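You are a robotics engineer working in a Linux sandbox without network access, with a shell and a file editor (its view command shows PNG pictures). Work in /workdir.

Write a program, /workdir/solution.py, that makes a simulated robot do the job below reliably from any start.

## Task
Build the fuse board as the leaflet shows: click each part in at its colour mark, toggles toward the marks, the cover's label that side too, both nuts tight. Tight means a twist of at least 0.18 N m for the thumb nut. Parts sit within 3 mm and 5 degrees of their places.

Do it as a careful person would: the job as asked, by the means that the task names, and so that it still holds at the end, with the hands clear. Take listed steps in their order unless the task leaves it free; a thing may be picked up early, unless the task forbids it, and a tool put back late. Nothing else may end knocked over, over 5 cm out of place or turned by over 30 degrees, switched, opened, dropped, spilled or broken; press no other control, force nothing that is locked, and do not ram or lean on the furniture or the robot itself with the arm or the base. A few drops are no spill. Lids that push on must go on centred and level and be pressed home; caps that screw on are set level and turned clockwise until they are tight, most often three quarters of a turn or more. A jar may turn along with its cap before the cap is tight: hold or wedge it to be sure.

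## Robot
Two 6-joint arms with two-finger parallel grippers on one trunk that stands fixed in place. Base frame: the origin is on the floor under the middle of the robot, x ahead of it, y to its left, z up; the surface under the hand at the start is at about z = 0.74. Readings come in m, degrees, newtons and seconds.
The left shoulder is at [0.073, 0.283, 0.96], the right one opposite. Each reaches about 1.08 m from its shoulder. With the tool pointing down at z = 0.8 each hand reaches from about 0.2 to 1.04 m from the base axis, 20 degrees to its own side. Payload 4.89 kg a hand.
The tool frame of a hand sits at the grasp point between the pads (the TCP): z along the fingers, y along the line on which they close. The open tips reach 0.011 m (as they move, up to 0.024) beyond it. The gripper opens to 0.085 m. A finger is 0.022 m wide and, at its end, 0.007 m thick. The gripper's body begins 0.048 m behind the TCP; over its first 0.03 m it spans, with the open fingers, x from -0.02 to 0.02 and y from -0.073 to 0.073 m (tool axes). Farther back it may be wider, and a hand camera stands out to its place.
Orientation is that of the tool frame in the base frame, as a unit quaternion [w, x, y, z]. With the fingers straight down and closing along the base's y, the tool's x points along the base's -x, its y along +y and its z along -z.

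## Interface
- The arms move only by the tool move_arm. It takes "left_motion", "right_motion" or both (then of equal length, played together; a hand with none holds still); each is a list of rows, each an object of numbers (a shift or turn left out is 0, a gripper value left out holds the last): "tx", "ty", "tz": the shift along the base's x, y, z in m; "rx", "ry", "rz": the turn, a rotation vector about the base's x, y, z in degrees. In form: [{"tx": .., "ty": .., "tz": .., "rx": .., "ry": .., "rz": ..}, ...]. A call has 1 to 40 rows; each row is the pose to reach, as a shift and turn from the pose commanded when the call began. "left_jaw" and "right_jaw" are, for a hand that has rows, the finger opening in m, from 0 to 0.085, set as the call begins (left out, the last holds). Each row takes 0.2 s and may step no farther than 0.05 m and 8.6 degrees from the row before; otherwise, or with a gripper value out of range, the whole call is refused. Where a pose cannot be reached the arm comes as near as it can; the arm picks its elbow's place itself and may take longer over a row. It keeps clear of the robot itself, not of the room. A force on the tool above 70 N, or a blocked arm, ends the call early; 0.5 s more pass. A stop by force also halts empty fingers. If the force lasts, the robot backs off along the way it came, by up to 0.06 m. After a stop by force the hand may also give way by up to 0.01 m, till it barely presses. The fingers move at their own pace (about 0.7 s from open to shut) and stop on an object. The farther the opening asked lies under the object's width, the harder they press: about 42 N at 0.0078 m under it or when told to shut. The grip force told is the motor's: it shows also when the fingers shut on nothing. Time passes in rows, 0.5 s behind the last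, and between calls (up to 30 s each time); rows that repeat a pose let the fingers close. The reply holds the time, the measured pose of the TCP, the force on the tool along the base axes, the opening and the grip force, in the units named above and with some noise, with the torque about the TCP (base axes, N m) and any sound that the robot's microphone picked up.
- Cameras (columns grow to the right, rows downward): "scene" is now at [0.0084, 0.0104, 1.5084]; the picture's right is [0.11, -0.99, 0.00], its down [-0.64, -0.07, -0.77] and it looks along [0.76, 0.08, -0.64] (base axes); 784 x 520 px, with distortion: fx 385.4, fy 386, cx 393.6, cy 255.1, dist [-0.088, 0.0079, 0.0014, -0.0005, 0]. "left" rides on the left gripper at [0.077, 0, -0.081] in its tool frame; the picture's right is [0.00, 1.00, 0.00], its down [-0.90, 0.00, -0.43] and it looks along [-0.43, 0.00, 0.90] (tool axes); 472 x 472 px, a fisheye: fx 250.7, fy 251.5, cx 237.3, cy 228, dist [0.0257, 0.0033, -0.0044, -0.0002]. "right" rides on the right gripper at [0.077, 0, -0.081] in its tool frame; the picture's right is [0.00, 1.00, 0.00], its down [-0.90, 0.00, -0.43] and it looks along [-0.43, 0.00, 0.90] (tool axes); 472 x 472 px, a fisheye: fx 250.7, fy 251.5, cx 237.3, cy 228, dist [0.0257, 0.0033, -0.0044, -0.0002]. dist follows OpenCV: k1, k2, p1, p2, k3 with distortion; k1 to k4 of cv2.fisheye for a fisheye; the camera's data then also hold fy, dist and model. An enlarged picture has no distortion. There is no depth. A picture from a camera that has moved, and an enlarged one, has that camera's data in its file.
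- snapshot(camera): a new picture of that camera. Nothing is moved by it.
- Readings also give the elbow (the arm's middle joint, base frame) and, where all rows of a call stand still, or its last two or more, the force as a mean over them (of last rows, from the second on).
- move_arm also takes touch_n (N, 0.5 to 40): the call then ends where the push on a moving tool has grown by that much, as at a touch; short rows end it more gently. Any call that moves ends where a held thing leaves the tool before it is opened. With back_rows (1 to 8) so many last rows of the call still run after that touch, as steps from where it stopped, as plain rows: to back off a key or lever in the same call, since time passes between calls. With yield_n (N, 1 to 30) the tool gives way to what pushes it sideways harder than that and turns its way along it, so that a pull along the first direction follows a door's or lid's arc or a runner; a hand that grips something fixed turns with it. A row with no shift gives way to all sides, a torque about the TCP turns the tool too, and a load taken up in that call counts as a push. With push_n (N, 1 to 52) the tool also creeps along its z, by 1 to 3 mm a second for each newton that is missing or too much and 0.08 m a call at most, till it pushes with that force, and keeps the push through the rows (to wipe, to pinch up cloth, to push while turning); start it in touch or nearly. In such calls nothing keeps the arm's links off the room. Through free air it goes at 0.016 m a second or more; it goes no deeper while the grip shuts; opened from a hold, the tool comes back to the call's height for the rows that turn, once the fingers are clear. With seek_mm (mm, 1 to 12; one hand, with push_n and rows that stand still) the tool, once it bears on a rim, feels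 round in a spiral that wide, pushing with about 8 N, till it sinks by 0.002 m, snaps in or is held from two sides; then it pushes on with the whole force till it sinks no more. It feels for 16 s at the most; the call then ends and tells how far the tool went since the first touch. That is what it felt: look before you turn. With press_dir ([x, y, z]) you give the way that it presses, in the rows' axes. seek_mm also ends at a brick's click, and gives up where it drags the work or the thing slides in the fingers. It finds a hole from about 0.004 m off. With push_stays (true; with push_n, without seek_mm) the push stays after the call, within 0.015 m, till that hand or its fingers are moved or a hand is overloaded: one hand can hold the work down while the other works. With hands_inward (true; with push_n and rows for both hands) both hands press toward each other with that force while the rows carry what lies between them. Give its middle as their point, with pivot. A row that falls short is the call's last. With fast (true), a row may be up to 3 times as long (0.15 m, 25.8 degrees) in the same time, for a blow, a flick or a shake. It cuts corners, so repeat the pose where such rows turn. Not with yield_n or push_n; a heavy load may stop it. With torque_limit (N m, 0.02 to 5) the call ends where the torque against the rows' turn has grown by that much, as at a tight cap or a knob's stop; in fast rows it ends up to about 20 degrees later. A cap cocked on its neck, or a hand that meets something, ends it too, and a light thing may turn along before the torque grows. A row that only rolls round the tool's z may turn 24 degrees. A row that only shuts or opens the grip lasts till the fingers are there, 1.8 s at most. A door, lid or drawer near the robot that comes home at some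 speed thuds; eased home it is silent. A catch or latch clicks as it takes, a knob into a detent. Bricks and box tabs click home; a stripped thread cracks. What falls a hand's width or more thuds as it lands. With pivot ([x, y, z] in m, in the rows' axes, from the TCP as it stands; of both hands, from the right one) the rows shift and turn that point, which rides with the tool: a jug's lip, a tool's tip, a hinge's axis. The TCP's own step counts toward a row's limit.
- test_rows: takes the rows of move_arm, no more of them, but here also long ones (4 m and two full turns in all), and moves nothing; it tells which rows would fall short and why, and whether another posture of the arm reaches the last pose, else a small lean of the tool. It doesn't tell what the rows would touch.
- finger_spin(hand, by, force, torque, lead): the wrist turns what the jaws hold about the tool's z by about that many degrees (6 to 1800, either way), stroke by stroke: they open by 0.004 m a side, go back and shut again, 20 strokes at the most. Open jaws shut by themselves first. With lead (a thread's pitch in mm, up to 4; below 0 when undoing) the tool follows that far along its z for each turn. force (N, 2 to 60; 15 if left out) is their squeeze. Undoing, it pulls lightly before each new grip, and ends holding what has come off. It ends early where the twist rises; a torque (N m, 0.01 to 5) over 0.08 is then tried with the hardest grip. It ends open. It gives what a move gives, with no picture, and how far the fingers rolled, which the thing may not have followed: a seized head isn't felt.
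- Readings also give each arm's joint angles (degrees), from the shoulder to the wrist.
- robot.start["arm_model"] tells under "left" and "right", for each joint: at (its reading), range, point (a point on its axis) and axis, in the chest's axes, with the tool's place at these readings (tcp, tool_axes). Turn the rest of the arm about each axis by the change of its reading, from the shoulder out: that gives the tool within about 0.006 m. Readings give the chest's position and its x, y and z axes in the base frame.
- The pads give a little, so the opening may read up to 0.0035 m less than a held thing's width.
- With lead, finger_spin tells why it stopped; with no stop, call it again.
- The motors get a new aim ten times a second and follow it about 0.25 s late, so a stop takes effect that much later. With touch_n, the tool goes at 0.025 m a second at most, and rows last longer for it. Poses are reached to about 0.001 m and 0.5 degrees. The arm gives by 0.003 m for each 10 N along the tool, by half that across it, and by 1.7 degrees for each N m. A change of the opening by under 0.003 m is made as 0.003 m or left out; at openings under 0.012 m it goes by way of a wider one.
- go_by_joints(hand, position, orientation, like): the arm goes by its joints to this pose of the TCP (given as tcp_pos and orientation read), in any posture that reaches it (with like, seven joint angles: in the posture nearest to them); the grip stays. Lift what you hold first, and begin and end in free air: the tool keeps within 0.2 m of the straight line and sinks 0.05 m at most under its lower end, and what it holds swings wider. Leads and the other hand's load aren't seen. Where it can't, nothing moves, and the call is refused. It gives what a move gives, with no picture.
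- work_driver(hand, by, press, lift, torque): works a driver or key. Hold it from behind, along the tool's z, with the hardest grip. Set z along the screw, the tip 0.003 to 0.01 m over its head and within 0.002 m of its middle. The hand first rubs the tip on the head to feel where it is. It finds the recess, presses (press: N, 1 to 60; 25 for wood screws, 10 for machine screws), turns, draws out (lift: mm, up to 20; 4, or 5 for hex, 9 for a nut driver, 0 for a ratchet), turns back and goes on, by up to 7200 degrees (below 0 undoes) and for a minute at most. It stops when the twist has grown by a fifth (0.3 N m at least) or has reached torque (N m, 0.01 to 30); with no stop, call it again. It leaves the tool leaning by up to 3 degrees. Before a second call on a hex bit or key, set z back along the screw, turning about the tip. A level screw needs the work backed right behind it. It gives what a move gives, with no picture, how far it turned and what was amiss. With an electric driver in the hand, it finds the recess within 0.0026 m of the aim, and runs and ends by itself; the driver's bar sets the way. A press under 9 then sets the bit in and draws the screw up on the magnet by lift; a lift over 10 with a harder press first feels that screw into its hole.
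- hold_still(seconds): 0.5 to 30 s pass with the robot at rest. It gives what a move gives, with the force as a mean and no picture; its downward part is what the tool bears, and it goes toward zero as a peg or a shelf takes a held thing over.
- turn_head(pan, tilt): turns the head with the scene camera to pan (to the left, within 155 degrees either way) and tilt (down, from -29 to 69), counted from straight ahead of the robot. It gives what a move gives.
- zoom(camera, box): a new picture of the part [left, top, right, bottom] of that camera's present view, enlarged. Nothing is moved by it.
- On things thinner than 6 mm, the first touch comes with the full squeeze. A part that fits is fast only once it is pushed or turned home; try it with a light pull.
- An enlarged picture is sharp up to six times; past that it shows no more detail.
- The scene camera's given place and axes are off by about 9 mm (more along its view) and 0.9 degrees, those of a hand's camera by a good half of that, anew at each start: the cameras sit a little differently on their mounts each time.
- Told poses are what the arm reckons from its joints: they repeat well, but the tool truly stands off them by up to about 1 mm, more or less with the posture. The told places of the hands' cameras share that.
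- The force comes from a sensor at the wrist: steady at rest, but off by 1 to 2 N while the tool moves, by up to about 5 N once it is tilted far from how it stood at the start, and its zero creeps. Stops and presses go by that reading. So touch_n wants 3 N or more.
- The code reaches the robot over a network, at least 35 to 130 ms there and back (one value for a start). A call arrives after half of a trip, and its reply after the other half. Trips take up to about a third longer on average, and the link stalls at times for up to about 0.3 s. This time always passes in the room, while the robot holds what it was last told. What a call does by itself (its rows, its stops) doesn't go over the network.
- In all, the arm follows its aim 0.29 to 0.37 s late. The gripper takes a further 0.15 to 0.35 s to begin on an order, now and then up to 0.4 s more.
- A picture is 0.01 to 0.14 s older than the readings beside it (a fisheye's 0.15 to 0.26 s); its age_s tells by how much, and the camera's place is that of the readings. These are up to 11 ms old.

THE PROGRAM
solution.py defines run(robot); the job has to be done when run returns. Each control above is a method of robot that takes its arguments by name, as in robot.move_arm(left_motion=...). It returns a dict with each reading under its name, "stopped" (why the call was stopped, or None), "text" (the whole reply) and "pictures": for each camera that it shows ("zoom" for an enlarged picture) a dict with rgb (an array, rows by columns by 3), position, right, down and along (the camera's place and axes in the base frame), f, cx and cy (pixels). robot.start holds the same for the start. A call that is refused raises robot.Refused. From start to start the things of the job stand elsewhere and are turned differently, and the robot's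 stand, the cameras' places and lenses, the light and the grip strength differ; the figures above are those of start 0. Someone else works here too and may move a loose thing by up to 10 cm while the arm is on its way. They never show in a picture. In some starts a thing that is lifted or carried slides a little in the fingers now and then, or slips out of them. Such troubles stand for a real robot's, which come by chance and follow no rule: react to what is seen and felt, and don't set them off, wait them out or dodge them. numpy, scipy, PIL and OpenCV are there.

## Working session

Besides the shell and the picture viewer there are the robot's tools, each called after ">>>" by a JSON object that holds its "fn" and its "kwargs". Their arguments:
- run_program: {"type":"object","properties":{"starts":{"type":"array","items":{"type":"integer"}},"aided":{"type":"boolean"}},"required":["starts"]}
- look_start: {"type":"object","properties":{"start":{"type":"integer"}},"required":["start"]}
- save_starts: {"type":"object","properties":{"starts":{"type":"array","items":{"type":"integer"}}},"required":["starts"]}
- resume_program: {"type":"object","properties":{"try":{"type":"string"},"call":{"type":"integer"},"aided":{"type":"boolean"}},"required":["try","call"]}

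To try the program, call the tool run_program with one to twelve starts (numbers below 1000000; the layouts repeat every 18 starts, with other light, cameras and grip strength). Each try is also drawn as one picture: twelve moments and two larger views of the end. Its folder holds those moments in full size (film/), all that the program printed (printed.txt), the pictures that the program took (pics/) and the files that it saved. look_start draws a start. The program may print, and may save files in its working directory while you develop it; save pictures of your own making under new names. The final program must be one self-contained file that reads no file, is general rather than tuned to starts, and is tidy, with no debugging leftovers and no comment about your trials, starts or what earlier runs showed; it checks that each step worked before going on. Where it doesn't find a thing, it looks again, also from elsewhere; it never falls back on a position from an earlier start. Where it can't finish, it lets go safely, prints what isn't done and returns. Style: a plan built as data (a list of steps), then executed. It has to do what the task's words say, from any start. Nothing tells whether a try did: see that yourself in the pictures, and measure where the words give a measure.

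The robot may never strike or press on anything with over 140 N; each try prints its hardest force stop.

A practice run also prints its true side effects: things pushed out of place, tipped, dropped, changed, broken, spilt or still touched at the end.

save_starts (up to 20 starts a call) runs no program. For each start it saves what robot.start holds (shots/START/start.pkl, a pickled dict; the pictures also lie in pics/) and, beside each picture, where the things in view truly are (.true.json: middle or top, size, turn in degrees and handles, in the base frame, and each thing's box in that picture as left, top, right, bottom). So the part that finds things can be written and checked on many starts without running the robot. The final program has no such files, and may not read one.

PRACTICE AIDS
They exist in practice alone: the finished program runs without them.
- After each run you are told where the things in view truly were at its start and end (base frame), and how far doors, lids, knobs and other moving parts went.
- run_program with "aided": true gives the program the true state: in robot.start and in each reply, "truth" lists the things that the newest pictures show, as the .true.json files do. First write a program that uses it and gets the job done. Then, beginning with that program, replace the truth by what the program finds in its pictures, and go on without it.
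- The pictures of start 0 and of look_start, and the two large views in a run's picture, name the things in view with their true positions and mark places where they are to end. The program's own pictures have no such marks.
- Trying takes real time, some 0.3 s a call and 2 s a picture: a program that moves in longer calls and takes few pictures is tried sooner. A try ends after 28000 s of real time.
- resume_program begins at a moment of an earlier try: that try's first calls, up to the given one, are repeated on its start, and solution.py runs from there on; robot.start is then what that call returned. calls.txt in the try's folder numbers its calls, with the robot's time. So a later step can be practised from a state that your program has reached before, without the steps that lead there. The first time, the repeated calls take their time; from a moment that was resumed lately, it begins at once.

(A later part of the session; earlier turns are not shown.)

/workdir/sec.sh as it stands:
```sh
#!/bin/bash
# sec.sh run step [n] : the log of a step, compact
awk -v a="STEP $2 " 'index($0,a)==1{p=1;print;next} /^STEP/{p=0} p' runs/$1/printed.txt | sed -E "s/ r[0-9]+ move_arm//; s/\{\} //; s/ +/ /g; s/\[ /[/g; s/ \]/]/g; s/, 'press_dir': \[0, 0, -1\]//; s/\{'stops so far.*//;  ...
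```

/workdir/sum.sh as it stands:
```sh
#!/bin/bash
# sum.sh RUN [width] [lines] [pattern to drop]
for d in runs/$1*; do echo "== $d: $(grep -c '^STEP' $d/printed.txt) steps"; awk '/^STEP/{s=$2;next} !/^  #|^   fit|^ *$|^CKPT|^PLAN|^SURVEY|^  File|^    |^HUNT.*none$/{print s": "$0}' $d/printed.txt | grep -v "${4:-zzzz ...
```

```bash
cd /workdir && cat src/70_bench.py
```

```text
# ---------------------------------------------------------------- what is known of the bench, and how it is learnt

TABLE_HEIGHT = 0.74
PARKED = {"right": shift(0.45, -0.36, 1.27) @ DOWN, "left": shift(0.45, 0.36, 1.27) @ DOWN}
# Heights from which the hands' cameras look over the table, with places (x, y in its frame) and turns of the tool.
LOOKOUTS = [(0.42, [(-0.08, y, 0) for y in (-0.42, -0.15, 0.12, 0.38)]),
            (0.3, [(x, y, a) for y in (-0.55, -0.3, -0.1, 0.1, 0.3, 0.55) for x, a in ((-0.22, 90), (0.02, -90))])]


def looking_at(point, distance, axes):
    """The tool's pose, turned as `axes`, from which its camera looks at a point."""
    return shift(*(point - apply(axes @ HAND_CAMERA, distance * Z))) @ axes


class Bench:
    """The table, the board, the loose parts and those in place.

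    Each arm reckons a little differently, so `board` holds the board's pose for each camera.
    `mishaps` are the carries that went wrong in the present step, and `doubtful` the points
    where a part then turned out not to lie as it seemed.
    """

    def __init__(self, rig, kinds):
        self.rig, self.wanted = rig, list(kinds)
        self.table, self.board, self.loose, self.assembly = None, {}, [], BOARD
        self.mishaps, self.doubtful = [], []

    def shyness(self, hand, tool):
        """The cost of a pose of the tool for being like those of earlier mishaps."""
        return 1.5 * sum(m.hand == hand and np.less(apart(T @ m.grip, tool), (0.05, 12)).all()
                         for m in self.mishaps for T in (m.source, m.target))

    def note_fitted(self, kind, seat):
        self.wanted.remove(kind)
        self.assembly = self.assembly.holding(kind.shape, seat)

    def board_boxes(self, camera="scene"):
        return self.assembly.solid.at(self.board[camera])

    def clutter(self, without=None):
        return Boxes.join([self.table.room.grown(0.012)] + [t.boxes.grown(0.004) for t in self.loose if t is not without])

    def obstacles(self, without=None):
        return Boxes.join([self.clutter(without), self.board_boxes().grown(MM)] if self.board else [])

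    def blinds(self, without=None, camera="scene"):
        return Boxes.join([self.table.backdrop, self.board_boxes(camera)] + [t.boxes for t in self.loose if t is not without])

    def free_spots(self, radius, obstacles):
        """Points on the table with room round them, well apart; the open ones near the board first."""
        steps = [np.arange(0.03 + radius - half, half - radius - 0.03, 0.015) for half in self.table.half]
        points = apply(self.table.T, [(x, y, 0) for x in steps[0] for y in steps[1]])
        room = obstacles.distances(points + 0.005 * Z).min(0) - radius
        handy = self.board["scene"][:3, 3] * (0, 1, 1) + 0.62 * X
        cost = (np.linalg.norm((points - handy) * (1.5, 1, 0), axis=1) - 5 * np.minimum(room, 0.06)
                - 5 * np.minimum(self.table.inset(points), 0.12))
        spots = []
        for k in np.argsort(cost):
            if room[k] > 0 and len(spots) < 10 and all(np.linalg.norm(points[k] - spot) > 0.07 for spot in spots):
                spots.append(points[k])
        return spots

    # ------------------------------------------------------------ getting about

    def carried(self, hand, load=None):
        return Boxes.join([gripper_boxes(self.rig.opening(hand))] + ([] if load is None else [load]))

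    def can_be_at(self, hand, T):
        arm = self.rig.arms[hand]
        q = arm.joints(T)
        return q is not None and Boxes.join([self.carried(hand).at(T), arm.links(q)]).grown(0.01).clears(self.obstacles())

    def over(self, hand, T, load=None):
        """T, raised till all that rides with the tool is at the height for travel."""
        return raised(T, max(0, self.table.z + CRUISE - self.carried(hand, load).at(T).lowest()))

    def approach(self, hand, tool):
        """The pose from which the hand comes down to take something with the tool at that pose."""
        return self.over(hand, shift(*0.05 * way_out(tool)) @ tool)

    def rise(self, hand, load=None):
        goal = self.over(hand, self.rig.tool(hand), load)
        if apart(goal, self.rig.tool(hand))[0] > 0.004:
            self.rig.move(hand, [raised(self.rig.tool(hand), 0.004), goal], within=0.004, step=0.025, rest=0)

    def travel(self, hand, goal, load=None, rest=3, **options):
        """Take the hand to a pose: straight there, or else by way of one over the middle of the table."""
        other = HANDS[hand == HANDS[0]]
        if goal is not PARKED[hand]:
            self.park(other)
        obstacles, carried = Boxes.join([self.obstacles(), self.rig.body(other).grown(0.015)]), self.carried(hand, load)
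        start = self.rig.tool(hand)
        ways = [[start, goal]] + [[start, pose((x, goal[1, 3] / 2, TABLE_HEIGHT + z), T[:3, :3]), goal]
                                  for z in (0.2, 0.3, 0.45) for x in (0.7, 0.6) for T in (DOWN, goal, start)]
        for way in ways:
            legs = [self.rig.path(hand, A, B, carried, obstacles) for A, B in zip(way, way[1:])]
            if all(legs):
                return self.rig.move(hand, sum(legs, []), rest=rest, **options)
        raise Setback(f"no free way for the {hand} hand")

    def park(self, hand):
        if apart(self.rig.tool(hand), PARKED[hand])[0] > 0.01:
            if self.table:
                self.rise(hand)
            self.travel(hand, PARKED[hand], within=0.005, rest=0)

    # ------------------------------------------------------------ learning the bench

    def learn(self, pan, tilt):
        """Find the table and the board, calibrate the three cameras on the board, and find the parts."""
        rig, scene = self.rig, self.rig.cameras["scene"]
        for camera in rig.cameras.values():
            camera.mount = np.eye(4)
        for hand in HANDS:
            self.park(hand)
        rig.turn_head(pan, tilt)
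        wide = rig.look("scene")
        scene.white = guess_white(wide)
        self.table = Table(wide, TABLE_HEIGHT)
        self.board["scene"] = find_board(self.overview(), self.table)
        for hand in HANDS:
            self.board[hand] = self.calibrate_hand(hand)
        if apart(*(self.board[hand] for hand in HANDS))[0] > 0.005:
            raise Setback("the two hands see the board in different places")
        self.board["scene"], view = between(*(self.board[hand] for hand in HANDS), 0.5), self.overview()
        seen = find_board(view, self.table)
        scene.white = board_white(view, seen)
        calibrate(BOARD, [(view, seen)], self.board["scene"], ON_BOARD / 10, noise=0.006)
        self.table = Table(wide, self.board["scene"][2, 3])
        self.survey()

    def overview(self):
        for hand in HANDS:
            self.park(hand)
        return self.rig.look("scene", np.r_[self.table.corners() - 0.02 * Z, self.table.corners() + 0.08 * Z], 0.0009)

    def viewpoints(self, hand, point, distance, count):
        """Some poses, as unlike each other as may be, from which the hand's camera can look at a point."""
        arm, poses = self.rig.arms[hand], []
        outward = np.cross(unit((point - arm.base) * (1, 1, 0)), Z)
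        for lean, angle in itertools.product((10, 28, 0), range(-150, 151, 30)):
            T = self.over(hand, looking_at(point, distance, turn(outward, lean) @ turn(Z, angle) @ DOWN))
            if (T @ HAND_CAMERA)[2, 2] < -0.7 and self.can_be_at(hand, T):
                poses.append(T)
        chosen = sorted(poses, key=lambda T: (T @ HAND_CAMERA)[2, 2])[:1]
        while len(chosen) < min(count, len(poses)):
            chosen.append(max(poses, key=lambda T: min(apart(T, U)[1] + 2 * np.degrees(np.linalg.norm(T[:3, 2] - U[:3, 2]))
                                                       for U in chosen)))
        return sorted(chosen, key=lambda T: arm.joints(T)[5])

    def calibrate_hand(self, hand):
        camera, rough, sightings = self.rig.cameras[hand], self.board["scene"], []
        for T in self.viewpoints(hand, rough[:3, 3], 0.25, 6):
            self.travel(hand, T)
            view = self.rig.look(hand, BOARD.hull.grown(0.02).at(rough).corners(), 0.0005)
            camera.white = guess_white(view) if camera.white is None else camera.white
            try:
                seen = find_board(view, self.table)
            except Setback:
                continue
            sightings.append((view, fit(BOARD, seen, [view], (2, 1.5, 1), ANYHOW).T))
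        if len(sightings) < 3:
            raise Setback(f"the {hand} camera did not make out the board")
        camera.white = np.median([board_white(view, T) for view, T in sightings], 0)
        level = shift(*sightings[0][1][:3, 3]) @ turn(Z, heading(sightings[0][1][:, 0]))
        found = calibrate(BOARD, sightings, level, ON_TABLE * (2, 2, 20, 0.5, 0.5, 1))
        if found.support < 0.5:
            raise Setback(f"the {hand} camera's views of the board disagree")
        return found.T

    def missing(self):
        kinds = list(self.wanted)
        for thing in self.loose:
            kinds.remove(thing.kind)
        return kinds

    def survey(self):
        """Find the loose parts anew: from ever more places, at rest on the table or else askew, till all are found."""
        self.loose, searched, doubtful = [], [], self.doubtful
        for height, places in LOOKOUTS:
            for view, within in self.views_from(height, places):
                self.loose += find_parts(view.behind(self.blinds()), self.table, self.missing(), within, doubtful)
                if not self.missing():
                    return
            doubtful = []
            for view, _ in self.views_from(height, [self.before_board()] + places):
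                for kind in [kind for kind in KINDS if kind in self.missing()]:
                    for place in self.compare(view, "scene", 2).patches(kind.colour, 60e-6)[:2]:
                        new = all(other is not kind or np.linalg.norm(place - there) > 0.04 for other, there in searched)
                        if new and kind in self.missing():
                            searched.append((kind, place))
                            self.find_askew(kind, place)
                if not self.missing():
                    return

    def before_board(self):
        x, y, _ = apply(inv(self.table.T), self.board["scene"][:3, 3])
        return x - 0.08, y, 0

    def views_from(self, height, places):
        """Views from a height over some places of the table, then from the head; each with the range it is good for."""
        for x, y, angle in places:
            point = apply(self.table.T, (x, y, 0))
            for lean, hand in itertools.product((0, 15, 30), HANDS[::-1] if y > 0 else HANDS):
                axes = turn(Y, -lean) @ turn(Z, angle) @ DOWN
                T = shift(*(point + (height - 0.08) * -axes[:3, 2] - 0.077 * axes[:3, 0])) @ axes
                if self.can_be_at(hand, T):
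                    self.travel(hand, T)
                    reach = Boxes.from_mm([(-650, 650, -650, 650, 0, 0)]).corners() * height
                    yield self.rig.look(hand, point + reach, 0.0007), 0.7 * height
                    break
        yield self.overview(), np.inf

    def scenery(self, camera):
        """All that is known, as boxes and their colours."""
        things = [(self.assembly, self.board[camera])] + [(t.kind.shape, t.T) for t in self.loose]
        return (Boxes.join([self.table.top, self.table.leaflet] + [shape.painted.at(T) for shape, T in things]),
                np.concatenate([[TABLE, WHITE]] + [shape.colours for shape, _ in things]))

    def compare(self, view, camera, stride):
        return Comparison(view.behind(self.table.backdrop.grown(0.01)), *self.scenery(camera), stride)

    def find_askew(self, kind, place):
        """Look at a place from several sides for a part that lies there anyhow."""
        hand, reach = HANDS[bool(place[1] > 0)], min(2 * kind.shape.radius + 0.03, 0.2)
        for _ in range(2):
            comparisons = []
            for T in self.viewpoints(hand, place, 0.24 + kind.shape.radius / 3, 4):
                self.travel(hand, T)
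                view = self.rig.look(hand, place + reach * np.r_[np.eye(3)[:2], -np.eye(3)[:2]], 0.0005)
                comparisons.append(self.compare(view, hand, 2))
            relief = Relief(self.scenery(hand)[0], place, reach + 0.06)
            score, thing = find_anyhow(kind, comparisons, relief, place, self.blinds(camera=hand))
            if not 0.4 < score < 0.8 or np.linalg.norm(thing.middle - place) < 0.025:
                break
            place = thing.middle
        if score > 0.58:
            if kind is NUT:
                thing.T = thing.T @ turn(Z, heading(thing.T[2]))
            thing.askew = abs(thing.T[2, :3]).max() < 0.9995 or thing.boxes.lowest() > self.table.z + 0.002
            self.loose.append(thing)

    def examine(self, hand, thing):
        """Measure where a loose part lies, with the camera of the hand that is over it."""
        shape = thing.kind.shape
        view = self.rig.look(hand, shape.hull.grown(0.02).at(thing.T).corners(), 0.0004).behind(self.blinds(thing, hand))
        if thing.askew:
            if colour_match(shape, thing.T, view).shown < 0.4:
                return
            score, seen = judge(thing.kind, thing.T, [view], (2.5, 1.5, 1), ANYHOW / 20, 0.3)
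        else:
            guess = spot_finely(shape, thing.T, view, self.board[hand][2, 3], 0.015).T
            score, seen = judge(thing.kind, guess, [view], (3, 1.8, 1.2, 0.8), least=0.3)
        if score < 0.5:
            raise Setback(f"the {thing.kind.name} is not where it was")
        thing.T = seen.T

    def examine_board(self, hand, load):
        """Measure where the board lies, with all that is fitted to it; returns how far it was off."""
        T, blinds = self.board[hand], Boxes.join([t.boxes for t in self.loose] + [load.at(self.rig.tool(hand))])
        view = self.rig.look(hand, self.assembly.hull.at(T).corners(), 0.0005).behind(blinds.grown(MM))
        found = find_moved(self.assembly, T, view)
        if found.support < 0.3:
            raise Setback("the board is not where it was")
        self.move_board(T, found.T)
        return apart(T, found.T)[0]

    def find_board_again(self):
        """See from high up whether the board has been moved, and where to."""
        for view, _ in self.views_from(0.38, [self.before_board()]):
            T = self.board[view.camera.name]
            found = find_moved(self.assembly, T, view.behind(self.table.backdrop))
            if found.support > 0.4:
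                if np.greater(apart(T, found.T), (0.003, 1)).any():
                    self.move_board(T, shift(*found.T[:2, 3], T[2, 3]) @ turn(Z, heading(found.T[:, 0])))
                return

    def move_board(self, old, new):
        self.board = {camera: new @ inv(old) @ T for camera, T in self.board.items()}
```

```bash
cd /workdir && cat src/45_rig.py src/40_arm.py
```

```text
# ---------------------------------------------------------------- the robot's readings, pictures and moves

ROW_KEYS, ROW_SHIFT, ROW_TURN = ("tx", "ty", "tz", "rx", "ry", "rz"), 0.048, 8.4


def spaced(start, poses, step=ROW_SHIFT):
    """Rows from `start` along a path of poses, as long as the robot allows them."""
    def length(A, B):
        distance, angle = apart(A, B)
        return max(distance / step, angle / ROW_TURN)

    fine = [start]
    for goal in poses:
        origin, count = fine[-1], int(4 * length(fine[-1], goal)) + 1
        fine += [between(origin, goal, (k + 1) / count) for k in range(count)]
    rows = [start]
    for here, following in zip(fine, fine[1:]):
        if length(rows[-1], following) > 1:
            rows.append(here)
    return rows[1:] + fine[-1:]


class Rig:
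    def __init__(self, robot):
        self.robot, self.state = robot, dict(robot.start)
        self.arms = {hand: Arm(robot.start["arm_model"][hand], np.array(robot.start["chest position"])) for hand in HANDS}
        self.lenses = dict(robot.start["pictures"])
        self.cameras = {name: Camera(name) for name in self.lenses}
        self.perch = {hand: inv(self.tool(hand)) @ told_camera_pose(self.lenses[hand]) for hand in HANDS}
        self.signs = ""         # what was heard, and why calls were stopped

    def call(self, control, **arguments):
        try:
            reply = getattr(self.robot, control)(**arguments)
        except self.robot.Refused as refusal:
            raise Setback(f"{control} was refused: {refusal}") from refusal
        self.state.update(reply)
        self.signs += f"{reply.get('heard') or ''}{reply.get('stopped') or ''}"
        return reply

    def tool(self, hand):
        w, x, y, z = self.state[hand + "_orientation"]
        return pose(self.state[hand + "_tcp_pos"], Rotation.from_quat([x, y, z, w]).as_matrix())

    def joints(self, hand):
        return np.delete(self.state[hand + "_joint angles"], 2)

    def opening(self, hand):
        return self.state[hand + "_opening"]

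    def force(self, hand):
        return np.array(self.state[hand + "_ft_force"])

    def body(self, hand):
        return Boxes.join([gripper_boxes(self.opening(hand)).at(self.tool(hand)), self.arms[hand].links(self.joints(hand))])

    def follow(self, hand, poses, step=ROW_SHIFT, rest=1, **options):
        """Take the tool along a path and let it rest there for some rows; returns why it was stopped, or None."""
        base = self.tool(hand)
        rows = spaced(base, poses, step)
        rows += rows[-1:] * rest
        while rows:
            batch = list(itertools.takewhile(lambda T: apart(base, T)[1] < 170, rows[:40]))
            motion = [np.r_[T[:3, 3] - base[:3, 3], np.degrees(rotvec(T @ inv(base)))] for T in batch]
            motion = [dict(zip(ROW_KEYS, row.round(5).tolist())) for row in motion]
            stopped = self.call("move_arm", **{hand + "_motion": motion}, **options)["stopped"]
            if stopped:
                return stopped
            base, rows = batch[-1], rows[len(batch):]
        return None

    def move(self, hand, poses, within=0.002, **options):
        """As `follow`, where anything but arriving is a setback."""
        for way in (poses, poses[-1:], poses[-1:]):
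            stopped = self.follow(hand, way, **options)
            distance, angle = apart(self.tool(hand), poses[-1])
            if stopped or distance > 0.02:
                break
            if distance < within and angle < 0.5 + within / MM / 2:
                return
        if stopped or distance > 0.004 or angle > 2.5:
            raise Setback(f"the {hand} hand did not arrive ({stopped or 'out of reach'})")

    def set_jaws(self, hand, opening):
        self.follow(hand, [self.tool(hand)], rest=0, **{hand + "_jaw": float(np.clip(opening, 0, WIDEST))})

    def press(self, hand, force, **options):
        """Push straight down with that force."""
        return self.follow(hand, [self.tool(hand)], rest=8, push_n=force, press_dir=[0, 0, -1], **options)

    def turn_head(self, pan, tilt):
        self.call("turn_head", pan=float(pan), tilt=float(tilt))
        self.lenses["scene"] = self.call("snapshot", camera="scene")["pictures"]["scene"]

    def camera_pose(self, name):
        told = self.tool(name) @ self.perch[name] if name in HANDS else told_camera_pose(self.lenses[name])
        return told @ self.cameras[name].mount

    def look(self, name, points=None, detail=np.inf):
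        """A view of some points (or of all there is), with about `detail` metres to a pixel."""
        lens = self.lenses[name]
        size = np.array(np.shape(lens["rgb"])[1::-1])
        low, high, f = -0.55 * size / lens["f"], 0.55 * size / lens["f"], 0
        if points is not None:
            local = apply(inv(self.camera_pose(name)), points)
            flat = np.clip(local[:, :2] / np.maximum(local[:, 2:], 0.01), low, high)
            low, high = flat.min(0) - 0.02, flat.max(0) + 0.02
            f = min(np.linalg.norm(local.mean(0)) / detail, 5 * lens["f"])
        counts = np.maximum(np.ceil((high - low) * f / size - 0.25), 1).astype(int)
        half = 0.52 * size * ((high - low) / counts / size).max()
        tiles = []
        for index in itertools.product(*map(range, counts)):
            centre = low + (high - low) * (np.array(index) + 0.5) / counts
            grid = np.stack(np.meshgrid(*np.linspace(centre - half, centre + half, 5).T, [1], indexing="ij"), 3)
            u, v = raw_pixels(lens, grid.reshape(-1, 3)).T.reshape(2, 5, 5)
            first = np.clip((u[0].max(), v[:, 0].max()), 0, size - 12)
            last = np.clip((u[-1].min() + 1, v[:, -1].min() + 1), first + 12, size)
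            tiles.append(self.call("zoom", camera=name, box=np.r_[first, last].astype(int).tolist())["pictures"]["zoom"])
        return View(stitch(tiles), self.cameras[name], Boxes.join(self.body(hand) for hand in HANDS))

    def path(self, hand, start, goal, carried, obstacles):
        """A free way between two poses that is nowhere lower than its ends, or None.

        The tool turns as it does when the joints go straight there; `carried` is what rides with it.
        """
        arm = self.arms[hand]
        first, last = arm.solve(start, np.zeros((1, 3)))[0][0], arm.joints(goal)
        if last is None:
            return None
        count = int(max(abs(last - first).max() / 6, apart(start, goal)[0] / 0.03)) + 2
        floor = min(carried.at(T).lowest() for T in (start, goal))
        for hump, pull in ((0, 0), (0.06, 0), (0.03, 0.1), (0.15, 0.1), (0.1, 0.25), (0.3, 0.25)):
            poses = []
            for share in np.arange(1, count) / count:
                T = arm.tool_pose(first + share * (last - first))
                bulge = np.sin(np.pi * share) ** 0.7 * (hump * Z + pull * unit((arm.base - T[:3, 3]) * (1, 1, 0)))
                for position in (between(start, goal, share)[:3, 3], T[:3, 3]):
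                    there = pose(position + bulge, T[:3, :3])
                    there = raised(there, max(0, floor - carried.at(there).lowest()))
                    q = arm.joints(there)
                    if q is not None and Boxes.join([carried.at(there), arm.links(q)]).clears(obstacles):
                        poses.append(there)
                        break
                else:
                    break
            else:
                return poses + [goal]
        return None


# ---------------------------------------------------------------- the arms

DOWN = pose(axes=np.diag([-1.0, 1.0, -1.0]))
HAND_CAMERA = pose((0.077, 0, -0.081), np.array([(0, 1, 0), (-0.9024, 0, -0.4308), (-0.4308, 0, 0.9024)]).T)
WIDEST = 0.085


def tip_reach(opening):
    """How far the finger tips reach beyond the TCP: the fingers swing on links."""
    return np.sqrt(0.05715 ** 2 - (opening / 2 - 0.005) ** 2) - 0.0328


@functools.lru_cache(256)
def gripper_boxes(opening):
    """The gripper in its tool frame; the first two boxes are the pads."""
    g, tip = opening / 2 / MM, tip_reach(opening) / MM
    finger = [(11, g, g + 7, tip - 37.5, tip), (7, g + 7, g + 13.5, tip - 37.5, tip - 6),
              (15, g, g + 31, tip - 60, tip - 37.5), (19.5, g / 2, g + 12, -84, tip - 55),
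              (14, g + 12, max(g + 33, 66), -93, tip - 55)]
    spans = [(-x, x, s * y0, s * y1, z0, z1) for x, y0, y1, z0, z1 in finger for s in (-1, 1)]
    return Boxes.from_mm(spans + [(-20, 20, -42, 42, -100, -48), (-38, 38, -38, 38, -190, -100),
                                  (-53, -28, -19, 19, -118, -81), (35, 97, -17, 17, -125, -75)])


class Arm:
    """Kinematics of one arm, elbow up. Joints: pan, shoulder, elbow and the three of the wrist."""

    def __init__(self, model, chest):
        point, axis = np.array(model["point"]), np.array(model["axis"])
        self.side = np.sign(axis[0][2])
        self.base = point[0] + chest
        self.upper, self.fore = (np.linalg.norm(np.cross(point[b] - point[a], axis[1])) for a, b in ((1, 3), (3, 4)))
        self.aside = (point[5] - point[0]) @ axis[1]
        self.wrist = abs((point[6] - point[5]) @ axis[5])
        self.tool = abs((np.array(model["tcp"]) - point[5]) @ axis[6])
        self.limits = np.delete(np.array(model["range"]), 2, 0) + (2, -2)
        self.limits[2, 0] = 14          # short of a straight elbow
        self.limits[4] = 25, 155        # and of the wrist's dead points

    def _frames(self, q):
        pan = shift(*self.base) @ turn(Z, self.side * q[0])
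        upper = pan @ turn(Y, q[1])
        fore = upper @ shift(z=self.upper) @ turn(Y, q[2])
        wrist = fore @ shift(z=self.fore) @ turn(Y, -q[3])
        tool = (wrist @ shift(self.wrist, self.aside) @ turn(X, -self.side * (q[4] - 90))
                @ turn(Z, -self.side * q[5]) @ DOWN @ shift(z=self.tool))
        return upper, fore, wrist, tool

    def tool_pose(self, q):
        return self._frames(q)[3]

    def solve(self, T, offsets):
        """For the tool at T, shifted by each offset: the joint angles, and the degrees left to their nearest limit."""
        x, y, z = (T[:3, 3] + offsets - self.tool * T[:3, 2] - self.base).T
        radius = np.hypot(x, y)
        pan = np.arctan2(y, x) - np.arcsin(self.aside / np.maximum(radius, abs(self.aside)))
        c, s, axes = np.cos(pan), np.sin(pan), (T @ DOWN)[:3, :3]
        across = np.outer(axes[1], c) - np.outer(axes[0], s)
        pitch = np.arctan2(axes[0, 2] * c + axes[1, 2] * s, axes[2, 2])
        lean, roll = np.arcsin(np.clip(-across[2], -1, 1)), np.arctan2(across[0], across[1])
        out, up = x * c + y * s - self.wrist * np.cos(pitch), z + self.wrist * np.sin(pitch)
        cosine = np.clip((out ** 2 + up ** 2 - self.upper ** 2 - self.fore ** 2) / (2 * self.upper * self.fore), -1, 1)
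        elbow = np.arccos(cosine)
        shoulder = np.arctan2(out, up) - np.arctan2(self.fore * np.sin(elbow), self.upper + self.fore * cosine)
        q = np.degrees([self.side * pan, shoulder, elbow, shoulder + elbow - pitch,
                        np.pi / 2 - self.side * lean, -self.side * roll]).T
        slack = np.minimum(q - self.limits[:, 0], self.limits[:, 1] - q).min(1)
        return q, np.where(radius > abs(self.aside) + 0.1, slack, -1)

    def joints(self, T):
        """The joint angles that put the tool at T, or None."""
        q, slack = self.solve(T, np.zeros((1, 3)))
        return q[0] if slack[0] > 0 else None

    def links(self, q):
        """Boxes round the arm's links, from the wrist inward."""
        upper, fore, wrist, tool = self._frames(q)
        s, aside = self.side, self.aside / MM
        return Boxes.join([
            Boxes.from_mm([(-40, 40, -40, 40, -self.tool / MM - 58, -190)]).at(tool),
            Boxes.from_mm([(-58, self.wrist / MM, aside - 40, aside + 40, -40, 40),
                           (-42, 42, -50 * s, aside, -42, 42)]).at(wrist),
            Boxes.from_mm([(-45, 45, -38 * s, 52 * s, 0, self.fore / MM)]).at(fore),
            Boxes.from_mm([(-60, 60, 0, 210 * s, -60, self.upper / MM + 60)]).at(upper)])
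```

```bash
cd /workdir && ./sum.sh 016 170 30
```

```text
== runs/016_start40: 16 steps
: sv 79-115
15: ALLDONE
== runs/016_start47: 16 steps
: sv 79-115
13: it does not sit in its place | HUNT #699 cover g0.83 [-1 0 0][0 0 1][-0. -0. 1.] | sv 636-699 askew [cover]
15: ALLDONE
== runs/016_start48: 16 steps
: sv 79-115
7: the right hand did not arrive (out of reach) | HUNT #493 cover g0.79 [1 0 0][0 0 1][0. 0. 1.] | sv 407-628 | the black breaker is not where it was | sv 638-674
15: ALLDONE
== runs/016_start51: 16 steps
: sv 79-115
0: it has slid too far in the fingers | sv 169-205
1: SLIP | sv 259-295
2: SLIP | HUNT #406 earth bar g0.86 [0 0 1][ 0 -1 0][-0. -1. -0.] | sv 355-406 askew [earth bar] | SLIP | sv 437-473 | it has slid too far in the fingers | sv 528-564
15: ALLDONE
== runs/016_start55: 16 steps
: sv 79-115
4: SLIP | sv 283-319
6: SLIP | sv 398-434 | SLIP | sv 461-497
8: SLIP | sv 579-615
15: ALLDONE
== runs/016_start57: 16 steps
: sv 79-115
12: it has slid too far in the fingers | sv 635-672
15: ALLDONE
```

```bash
cd /workdir && ./sec.sh 016_start48 7 "head -60"; echo; sed -n 1,200p dev.py | head -150
```

```text
STEP 7 black breaker
PLAN black breaker 0.3s right cost7.5 w80 lean 30->60 tcp[11. 0. 17.8] from [0.733 -0.382] to [0.644 -0.045] up[0 0 1]
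 #386 t586.6 right n16 {right_jaw: 0.085} p[0.7158 -0.3808 0.8569] F[0.2 -0.1 -0.2] o0.0848 
 fit examine #387 d[0.56 0.43 0.93 0.17 -0.07 -0.08] sup0.80 n224 col[0.92 1.] f357
 fit examine #387 d[-0.63 -0.45 0.99 -0.22 0.07 -0.09] sup0.72 n224 col[0.89 1.] f357
 #388 t590.2 right n3 {touch_n: 5} p[0.7144 -0.3801 0.7899] F[-0.4 0.7 0.3] o0.0848 
 #389 t592.3 right n2 {touch_n: 5} p[0.7143 -0.3801 0.7599] F[-0.3 0.5 0.5] o0.0848 
 #390 t593.5 right n1 {right_jaw: 0.068} p[0.7142 -0.3801 0.7602] F[-0.1 0.2 0.7] o0.0801 
 #391 t594.9 right n4 p[0.7145 -0.3802 0.8536] F[0.4 0.5 -0.7] o0.0801 
 #392 t600.0 right n25 p[0.6372 -0.0422 0.8538] F[-1.6 0.5 -0.9] o0.0801 {right hand out of reach, approached as far as the arm can: "row 22 (row 22: the arm would meet t
 #393 t600.8 right n4 p[0.6374 -0.0424 0.8539] F[-1.5 0.5 -1.2] o0.0801 {right hand out of reach, approached as far as the arm can: "row 1 (row 1: the arm would meet the 
 #394 t601.6 right n4 p[0.6373 -0.0424 0.8539] F[-1.6 0.6 -1.3] o0.0801 {right hand out of reach, approached as far as the arm can: "row 1 (row 1: the arm would meet the 
black breaker: the right hand did not arrive (out of reach)
 #395 t607.3 right n24 p[0.6608 -0.0453 0.8549] F[-0.2 0.1 -1.3] o0.0801 
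 fit refine #396 d[-0.22 0.35 -0.11 -0.05 -0.52 -0.03] sup0.82 n205 col[0.87 1.] f214
 #397 t612.0 right n4 {touch_n: 5} p[0.6601 -0.0455 0.7637] F[0.1 0.4 -0.7] o0.0801 
 #398 t614.2 right n7 {touch_n: 3} p[0.6606 -0.0456 0.7607] F[0.1 0.7 1.3] o0.0801 TOUCH@7
 #399 t615.5 right n1 {right_jaw: 0.085} p[0.6606 -0.0456 0.7607] F[0.4 0.8 0.3] o0.0852 
 #400 t616.9 right n4 p[0.6607 -0.0456 0.8494] F[0.5 0.1 0.] o0.0852 
 #401 t619.3 right n9 p[0.8157 -0.0501 1.0385] F[0.8 0.4 -0.7] o0.0852 
 fit find_board_again #407 d[0.01 0.23 0.41 -0.06 -0.18 0.06] sup0.65 n1479 col[0.85 1.] f649
HUNT #493 cover at [0.725 0.276 0.756] views4 guesses0.79 6.2s FOUND cover [1 0 0][0 0 1][0. 0. 1.]
HUNT #503 thumb nut at [0.79 0.319 0.778] views4 guesses0.00 4.6s none
HUNT #512 thumb nut at [0.627 -0.051 0.759] views4 guesses0.00 4.7s none
HUNT #527 thumb nut at [0.795 -0.207 0.762] views4 guesses0.00 2.7s none
HUNT #536 thumb nut at [0.85 -0.078 0.761] views4 guesses0.00 5.2s none
HUNT #552 thumb nut at [0.792 0.122 0.762] views4 guesses0.00 2.8s none
HUNT #561 thumb nut at [0.875 -0.012 0.767] views4 guesses0.00 4.8s none
HUNT #585 thumb nut at [0.764 0.262 0.77] views4 guesses0.00 4.4s none
HUNT #600 thumb nut at [0.556 -0.595 0.73] views4 guesses0.00 4.9s none
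 survey #407-628 missing [] askew []
PLAN black breaker 2.4s right cost13.2 w44 lean 45->45 tcp[-17.2 48.4 21.8] from [0.816 0.256] to [0.639 -0.12] up[-1 0 0]
 #629 t986.0 left n13 p[0.4496 0.3602 1.2705] F[0.5 -0.2 0.6] o0.0668 
 #630 t990.7 right n20 {right_jaw: 0.0546} p[0.7975 0.235 0.8777] F[1. 0.4 0.6] o0.0544 
 fit examine #631 d[-4.43 -0.16 -2.03 -0.01 0.59 -0.04] sup0.46 n84 col[0.63 0.48] f456
 fit examine #631 d[4.43 0.16 -2.03 0.01 -0.59 -0.04] sup0.46 n84 col[0.63 0.48] f456
black breaker: the black breaker is not where it was
 #632 t993.6 right n11 p[0.816 -0.0507 1.0401] F[1.1 0.2 -0.4] o0.0544 
 fit find_board_again #638 d[0.06 0.34 0.51 -0.02 -0.22 0.03] sup0.61 n1479 col[0.86 1.] f654
 survey #638-674 missing [] askew []
PLAN black breaker 0.6s right cost4.5 w45 lean 45->45 tcp[16.9 0. 67.6] from [0.679 -0.045] to [0.644 -0.045] up[0 0 1]
 #675 t1031.3 right n17 {right_jaw: 0.0559} p[0.6105 -0.0459 0.8555] F[0.4 0.6 0.2] o0.0571 
 fit examine #676 d[0.22 -0.01 0.58 0.06 -0.1 0.04] sup0.88 n225 col[0.89 1.] f426
 fit examine #676 d[-0.3 0. 0.7 -0.05 0.14 0.05] sup0.75 n225 col[0.83 1.] f426
 #677 t1034.7 right n3 {touch_n: 5} p[0.6111 -0.0459 0.7959] F[0.5 0.4 0.4] o0.0571 
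 #678 t1036.8 right n2 {touch_n: 5} p[0.6115 -0.0458 0.765] F[0.6 0.1 0.7] o0.0571 
 #679 t1038.2 right n1 {right_jaw: 0.0329} p[0.6115 -0.0458 0.7652] F[0.5 -0.1 1.] o0.0452 
 #680 t1039.6 right n4 p[0.611 -0.0451 0.8599] F[0.8 0.3 -0.5] o0.0452 
 #681 t1044.1 right n19 p[0.6435 -0.0281 0.902] F[-0.8 0.4 -1.5] o0.0452 
 fit refine #682 d[0.23 0.11 -0.65 0.03 -0.2 0.11] sup0.72 n97 col[0.8 0.72] f371
 #683 t1048.8 right n4 {touch_n: 5} p[0.6443 -0.0287 0.8113] F[-0.5 0.3 -1.] o0.0452 
 #684 t1050.6 right n7 {touch_n: 3} p[0.6443 -0.0279 0.8077] F[-1.4 0.3 -0.6] o0.0452 TOUCH@6
 #685 t1051.8 right n1 {right_jaw: 0.0562} p[0.6443 -0.028 0.8077] F[-1.2 0.2 -0.3] o0.0559 
 #686 t1053.1 right n3 p[0.6438 -0.0277 0.8559] F[-1. 0.4 -0.9] o0.0559 
PLAN black breaker 0.0s right cost0.7 w45 lean 0->0 tcp[4.5 0. 67.] from [0.644 -0.045] to [0.819 -0.077] up[0 0 1] F
 #687 t1057.9 right n21 {right_jaw: 0.0559} p[0.6441 -0.0401 0.8574] F[0.7 0.2 -0.1] o0.0559 
 #688 t1059.6 right n5 {right_jaw: 0.0559} p[0.6436 -0.0413 0.857] F[0.9 0.2 -0.4] o0.0559 
 fit examine #689 d[0.66 0.13 -0.03 0.15 -0. 0.09] sup0.82 n221 col[0.94 1.] f457
 fit examine #689 d[-0.67 -0.12 -0. -0.08 0.03 0.12] sup0.73 n222 col[0.77 1.] f457
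 #690 t1061.3 right n2 {touch_n: 5} p[0.644 -0.0405 0.8371] F[1.1 0.5 -0.4] o0.0559 

"""development helpers: logging wrapper, checkpoints"""
import sys; sys.path.insert(0,'/workdir')
import resource, core, pickle, time, numpy as np, cv2, os
from core import *
core.Carry.__new__.__defaults__=(None,)
np.set_printoptions(suppress=True,linewidth=200,precision=4)
class Logged:
    def __init__(s,robot): s.r=robot; s.start=robot.start; s.Refused=robot.Refused; s.n=0; s.truth={}; s.t0=time.time(); s.verbose=True; s.note(robot.start)
    def note(s,r):
        s.last_truth=r.get('truth') or getattr(s,'last_truth',[])
        for t in r.get('truth') or []: s.truth[t['name'],tuple(t['centre'])]=t
    def __getattr__(s,name):
        f=getattr(s.r,name)
        def g(**a):
            s.n+=1
            r=f(**a); s.note(r)
            if name in('zoom','snapshot') and r.get('heard'): print('  heard',r['heard'])
            if name not in('zoom','snapshot') and s.verbose:
                h='left' if 'left_motion' in a or a.get('hand')=='left' else 'right'
                rows=a.get(h+'_motion',[]); o={k:(round(float(v),4) if isinstance(v,float) else v) for k,v in a.items() if 'motion' not in k}
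                extra={k:v for k,v in r.items() if not k.startswith(('left_','right_','chest','head','pictures','text','stopped','truth','left joints','right joints')) and k!='t'}
                print(f"  #{s.n} t{r['t']:.1f} r{time.time()-s.t0:.0f} {name} {h} n{len(rows)} {o} p{np.array(r[h+'_tcp_pos'])} F{np.array(r[h+'_ft_force'])} M{np.array(r[h+'_moment'])} o{r[h+'_opening']} {r['stopped'] or ''} {extra or ''}")
            return r
        return g
def dpose(A,B):
    D=inv(A)@B; return np.round(np.r_[D[:3,3]*1e3,np.degrees(rotvec(D))],2)
def overlay(view,shape,T,span=.001,im=None):
    if im is None: im=view.rgb[...,::-1].astype(np.uint8).copy()
    m=match_edges(shape,T,view,span)
    for p in view.project(apply(T,shape.edges.point[m.sought])): cv2.circle(im,tuple(np.round(p).astype(int)),1,(255,0,255),-1)
    for p in m.pixel: cv2.circle(im,tuple(np.round(p).astype(int)),1,(0,255,255),-1)
    return im
def save(obj,rig,name):
    r=rig.robot; rig.robot=None; pickle.dump(obj,open(name,'wb')); rig.robot=r
def _kind(name): return next(k for k in KINDS if k.name==name)
Kind.__reduce__=lambda s:(_kind,(s.name,))
def versus(things,truth):
    o=[]
    for th in things:
        c=[t for t in truth if th.kind.name in t['name']]
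        if c:
            t=min(c,key=lambda t:np.linalg.norm(th.middle-t['centre'])); o.append(f"{th.kind.name[:7]} {np.round((th.middle-t['centre'])*1e3).astype(int)}{np.round(th.T[2,:3]).astype(int)}")
    return '; '.join(o)

def shrink(v):
    v=copy.copy(v); v.rgb=v.rgb.astype(np.float16); return v
def grow(v):
    v.rgb=v.rgb.astype(np.float32); return v
def hush(): print(('.'*0+' '*150+'\n')*20)

def describe(c):
    t0,t1=c.source@c.grip,c.target@c.grip
    L=lambda t:np.degrees(np.arccos(np.clip(-t[2,2],-1,1)))
    return f"{c.hand} cost{c.cost:.1f} w{c.width*1e3:.0f} lean {L(t0):.0f}->{L(t1):.0f} tcp{np.round(c.grip[:3,3]*1e3,1)} from {c.source[:2,3].round(3)} to {c.target[:2,3].round(3)} up{c.target[2,:3].round().astype(int)}{' F' if c.final else ''}"
LOG=dict(robot=None,pics=True)
def spy():
    """log every fit with overlay"""
    of=core.fit
    def f(shape,guess,views,spans,loose,axes=None):
        r=of(shape,guess,views,spans,loose,axes)
        who=sys._getframe(1).f_code.co_name
        if who=='judge': who=sys._getframe(2).f_code.co_name
        if sys._getframe(2).f_code.co_name in('find_moved','<genexpr>') and who=='refine': who='find_moved'
        if who not in('find_askew','find_anyhow','find_moved','<lambda>','<listcomp>','sightings_at','find_board','calibrate','calibrate_hand','<genexpr>','<module>'):
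            n=LOG['robot'].n
            print(f"   fit {who} #{n} d{dpose(guess,r.T)} sup{r.support:.2f} n{r.count} col{np.round(colour_match(shape,r.T,views[0])[:2],2)} f{views[0].f:.0f}")
            name=f'f{n:04}_{who}'
            while os.path.exists(name+'.jpg'): name+='_'
            cv2.imwrite(name+'.jpg',overlay(views[0],shape,r.T))
        return r
    core.fit=f
    oc=Job.choose
    def ch(s,step):
        t=time.process_time(); th,c=oc(s,step); print(f'PLAN {step.kind.name} {time.process_time()-t:.1f}s',describe(c)); return th,c
    Job.choose=ch
def begin(robot,ckpt=None):
    robot=Logged(robot); LOG['robot']=robot; spy()
    if ckpt:
        job,extra=pickle.load(open(ckpt,'rb')); job.rig.robot=robot; job.rig.state.update(robot.start); robot.n=extra['n']
        upgrade(job.bench); job.bench.mishaps=[]; job.rig.signs=''; job.carry=None
        for t in job.bench.loose: t.askew=getattr(t,'askew',False)
        return robot,job,extra
    return robot,Job(robot,PLAN),{}
def ckpt(job,name=None,**extra):
    n=job.rig.robot.n; job.rig.state.pop('pictures',None); save((job,dict(extra,n=n)),job.rig,f'ck{n:04}.pkl'); print('CKPT',n,name or '','rss',resource.getrusage(0).ru_maxrss//1024)

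def pack(views):
    o=[]
    for v in views:
        v=copy.copy(v); v.rgb=cv2.imencode('.png',v.rgb.round().astype(np.uint8))[1]; o.append(v)
    return o
def unpack(views):
    for v in views: v.rgb=cv2.imdecode(v.rgb,1).astype(np.float32)
    return views
def crop_overlay(view,shape,T,size=300):
    im=overlay(view,shape,T); p=view.project(shape.hull.grown(.02).at(T).corners()); c=(p.min(0)+p.max(0))/2; r=np.ptp(p,axis=0).max()/2
    return cv2.warpAffine(im,np.array([[1,0,r-c[0]],[0,1,r-c[1]]])*size/2/r,(size,size),flags=cv2.INTER_AREA)
def spy_hunts():
    op,oa,ob=core.find_anyhow,Bench.find_askew,Bench.find_board_again
    last={}
    def pe(kind,comps,relief,place,blinds):
        t=time.process_time(); r=op(kind,comps,relief,place,blinds); last.update(views=[c.view for c in comps],best=r,place=place,t=time.process_time()-t); return r
    def fa(s,kind,place):
        n0=len(s.loose); before=list(s.loose); oa(s,kind,place); robot=LOG['robot']; n=robot.n
        b=copy.copy(s); b.rig=None; b.loose=before
        pickle.dump((b,kind,last['place'],pack(last['views']),robot.last_truth),open(f'h{n:04}.pkl','wb'))
        ok=len(s.loose)>n0
        print(f"HUNT #{n} {kind.name} at {place.round(3)} views{len(last['views'])} guesses{last['best'].score:.2f} {last['t']:.1f}s", 'FOUND '+versus(s.loose[-1:],robot.last_truth)+str(s.loose[-1].T[2,:3].round(2)) if ok else 'none')
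        T=last['best'].thing.T if last['best'].thing else pose(place)
        if last['views']: cv2.imwrite(f'h{n:04}.jpg',np.hstack([crop_overlay(v,kind.shape,T) for v in last['views']]))
    ot=Bench.travel
    def tr(s,hand,goal,load=None,*a,**k):
        try: return ot(s,hand,goal,load,*a,**k)
        except Setback as e:
            if 'no free' in str(e): s.rig.state.pop('pictures',None); save((s,hand,goal,load),s.rig,f'w{LOG["robot"].n:04}.pkl')
            raise
    Bench.travel=tr
    om=core.find_moved
    def fm(shape,T,view):
        r=om(shape,T,view); n=LOG['robot'].n; who=sys._getframe(1).f_code.co_name
        print(f"   fit {who} #{n} d{dpose(T,r.T)} sup{r.support:.2f} n{r.count} col{np.round(colour_match(shape,r.T,view)[:2],2)} f{view.f:.0f}")
        cv2.imwrite(f'f{n:04}_{who}.jpg',overlay(view,shape,r.T)); return r
    core.find_moved=fm
    oc=Job.choose
    def ch(s,step):
        try: return oc(s,step)
        except Setback:
            s.rig.state.pop('pictures',None); save((s,PLAN.index(step) if 0 else step.kind),s.rig,f'g{LOG["robot"].n:04}.pkl'); raise
    Job.choose=ch
    def fb(s):
        robot=LOG['robot']; T=s.board['scene']; ob(s)
        if s.board['scene'] is not T: print('BOARD MOVED',dpose(T,s.board['scene']))
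    os_=Bench.survey
    def sv(s):
        robot=LOG['robot']; v=robot.verbose; robot.verbose=False; n=robot.n
        try: os_(s)
        finally: robot.verbose=v
        print(f' survey #{n}-{robot.n} missing',[k.name for k in s.missing()],'askew',[t.kind.name for t in s.loose if t.askew])
    core.find_anyhow=pe; Bench.find_askew=fa; Bench.find_board_again=fb; Bench.survey=sv
def inject(job,chance,seed):
    rng=np.random.default_rng(seed); ob=Job.bring; done=set()
    def bring(s,step,seat,gap):
        key=id(step)
        if key not in done:
            done.add(key)
            if rng.random()<chance:
                hand=s.load.hand; B=s.bench.board[hand]; a=rng.uniform(0,2*np.pi); r=rng.uniform(0,.12); d=r*np.array([np.cos(a),np.sin(a),0])
                goal=s.bench.over(hand,s.tool_for(B@seat),s.load_boxes())
                s.bench.travel(hand,shift(*d)@goal,s.load_boxes())
                s.rig.follow(hand,[shift(*d*.7)@goal],step=.01,rest=3,**{hand+'_jaw':min(s.load.opening+.012,WIDEST)})
```

```bash
cd /workdir && grep -n "out of reach" runs/016_start48/printed.txt | cut -c1-700; grep -h "out of reach, approached" runs/01[3-6]*/printed.txt | sed -E 's/.*approached as far as the arm can//' | cut -c1-160 | sed -E 's/row [0-9]+/row N/g' | sort | uniq -c | sort -rn | head -20; sed -n 150,260p dev.py
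```

```text
306:  #392 t600.0 r569 move_arm right n25 {} p[ 0.6372 -0.0422  0.8538] F[-1.6  0.5 -0.9] M[ 0.01 -0.18  0.15] o0.0801  {'right hand out of reach, approached as far as the arm can': "row 22 (row 22: the arm would meet the robot's body; short by 0.006 m and 2.0 degrees)"}
307:  #393 t600.8 r570 move_arm right n4 {} p[ 0.6374 -0.0424  0.8539] F[-1.5  0.5 -1.2] M[-0.02 -0.19  0.14] o0.0801  {'right hand out of reach, approached as far as the arm can': "row 1 (row 1: the arm would meet the robot's body; short by 0.005 m and 2.0 degrees)"}
308:  #394 t601.6 r571 move_arm right n4 {} p[ 0.6373 -0.0424  0.8539] F[-1.6  0.6 -1.3] M[-0.03 -0.2   0.13] o0.0801  {'right hand out of reach, approached as far as the arm can': "row 1 (row 1: the arm would meet the robot's body; short by 0.006 m and 2.0 degrees)"}
309:black breaker: the right hand did not arrive (out of reach)
      2 ': "row N (row N: the arm would meet the robot's body; short by 0.006 m and 2.0 degrees)"}
      1 ': "row N (row N: the arm would meet the robot's body; short by 0.005 m and 2.0 degrees)"}
                s.rig.follow(hand,[shift(*d*.7)@goal],step=.01,rest=3,**{hand+'_jaw':min(s.load.opening+.012,WIDEST)})
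                s.load=None; s.carry=None
                raise Setback(f'INJECTED drop at {apply(inv(B),apply(B@seat,[0,0,0])+d)[:2].round(3)}')
        return ob(s,step,seat,gap)
    Job.bring=bring
def full(robot,ck=None,drops=0,skip=False):
    import traceback
    robot,job,extra=begin(robot,ck); spy_hunts()
    if drops: inject(job,drops,int(abs(robot.start['left_tcp_pos'][0]*1e5+robot.start['pictures']['scene']['f']*1e3)))
    try:
        if not ck:
            robot.verbose=False; job.prepare(); robot.verbose=True
            print('SURVEY',[k.name for k in job.bench.missing()],versus(job.bench.loose,list(robot.truth.values()))); ckpt(job,'learnt',i=0)
        for i,step in list(enumerate(PLAN))[extra.get('i',0):]:
            print('STEP',i,step.kind.name)
            try: job.perform(step)
            except GiveUp as e:
                if not skip: raise
                print('GIVEUP',e); job.empty_hands(step); job.bench.wanted.remove(step.kind)
                L=[t for t in job.bench.loose if t.kind is step.kind]
                if len(L)>job.bench.wanted.count(step.kind): job.bench.wanted.append(step.kind)
            ckpt(job,f'done {i}',i=i+1)
        job.finish(step)
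        print('ALLDONE')
    except Exception: print('EXC',traceback.format_exc())
    hush()
def last_ckpt(run,n):
    import glob
    f=[p for p in sorted(glob.glob(f'/workdir/runs/{run}/ck*.pkl')) if int(p[-8:-4])<=n][-1]
    job=pickle.load(open(f,'rb'))[0]; upgrade(job.bench); return job
def upgrade(b):
    t=b.table
    if not hasattr(t,'backdrop'):
        sheet=pose(t.leaflet.centre[0],t.leaflet.axes[0])@shift(-.05,0,-.15); w=t.LEAFLET_WIDTH/2
        t.leaflet,t.backdrop=(Boxes.from_mm([(6,100,-w,w,low,300)]).at(sheet) for low in (0,45))
        t.room=Boxes.join([t.room[:3],t.leaflet])
    x,y=t.half/MM; t.top=Boxes.from_mm([(5-x,x-5,5-y,y-5,-40,0)]).at(t.T); b.doubtful=[]
    if b.rig:
        for k,c in b.rig.cameras.items(): c.name=k
    left=list(b.wanted); A=BOARD; done=[]
    for step in PLAN[::-1]:
        if step.kind in left: left.remove(step.kind)
        else: done.append(step)
    b.assembly=BOARD
    for step in done[::-1]: b.assembly=b.assembly.holding(step.kind.shape,step.seat)
    return b
def views_of(run,a,b,job):
    """stitched views of calls a..b: (last call, camera, view)"""
    import json,mosaic
    P=mosaic.pics_of(run); groups=[]
    for n in range(a,b+1):
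        if n in P and 'zoom' in P[n]:
            d=json.load(open(P[n][:-3]+'json')); d['rgb']=cv2.imread(P[n])[...,::-1]
            if groups and groups[-1][-1][0]==n-1 and np.allclose(groups[-1][-1][1]['position'],d['position'],atol=1e-3): groups[-1].append((n,d))
            else: groups.append([(n,d)])
    import re
    hands={int(m[1]):m[2] for m in re.finditer(r'  #(\d+) t\S+ r\d+ move_arm (\w+)',open(f'/workdir/runs/{run}/printed.txt').read())}
    out=[]
    for g in groups:
        d=g[0][1]; cam='scene' if d['position'][2]>1.4 else hands.get(g[0][0]-1) or HANDS[bool(apply(inv(job.bench.table.T),d['position'])[1]>0)]
        blinds=Boxes.join([]) if cam=='scene' else gripper_boxes(.085).at(told_camera_pose(d)@inv(job.rig.perch[cam]))
        out.append((g[-1][0],cam,View(stitch([d for _,d in g]),job.rig.cameras[cam],blinds)))
    return out
PALETTE=np.array([(120,90,60),(255,255,255),(0,0,0),(0,0,255),(0,140,255),(0,255,255),(0,200,0),(255,0,0),(150,150,150),(255,0,255),(0,180,200)],np.uint8)
def draw_boxes(im,view,boxes,colour=(0,255,0)):
    for c in view.project(boxes.corners()).reshape(-1,8,2):
        for i in range(8):
            for bit in (1,2,4):
                if not i&bit: cv2.line(im,tuple(np.int32(np.clip(c[i],-9e3,9e3)).tolist()),tuple(np.int32(np.clip(c[i|bit],-9e3,9e3)).tolist()),colour,1)
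    return im
```

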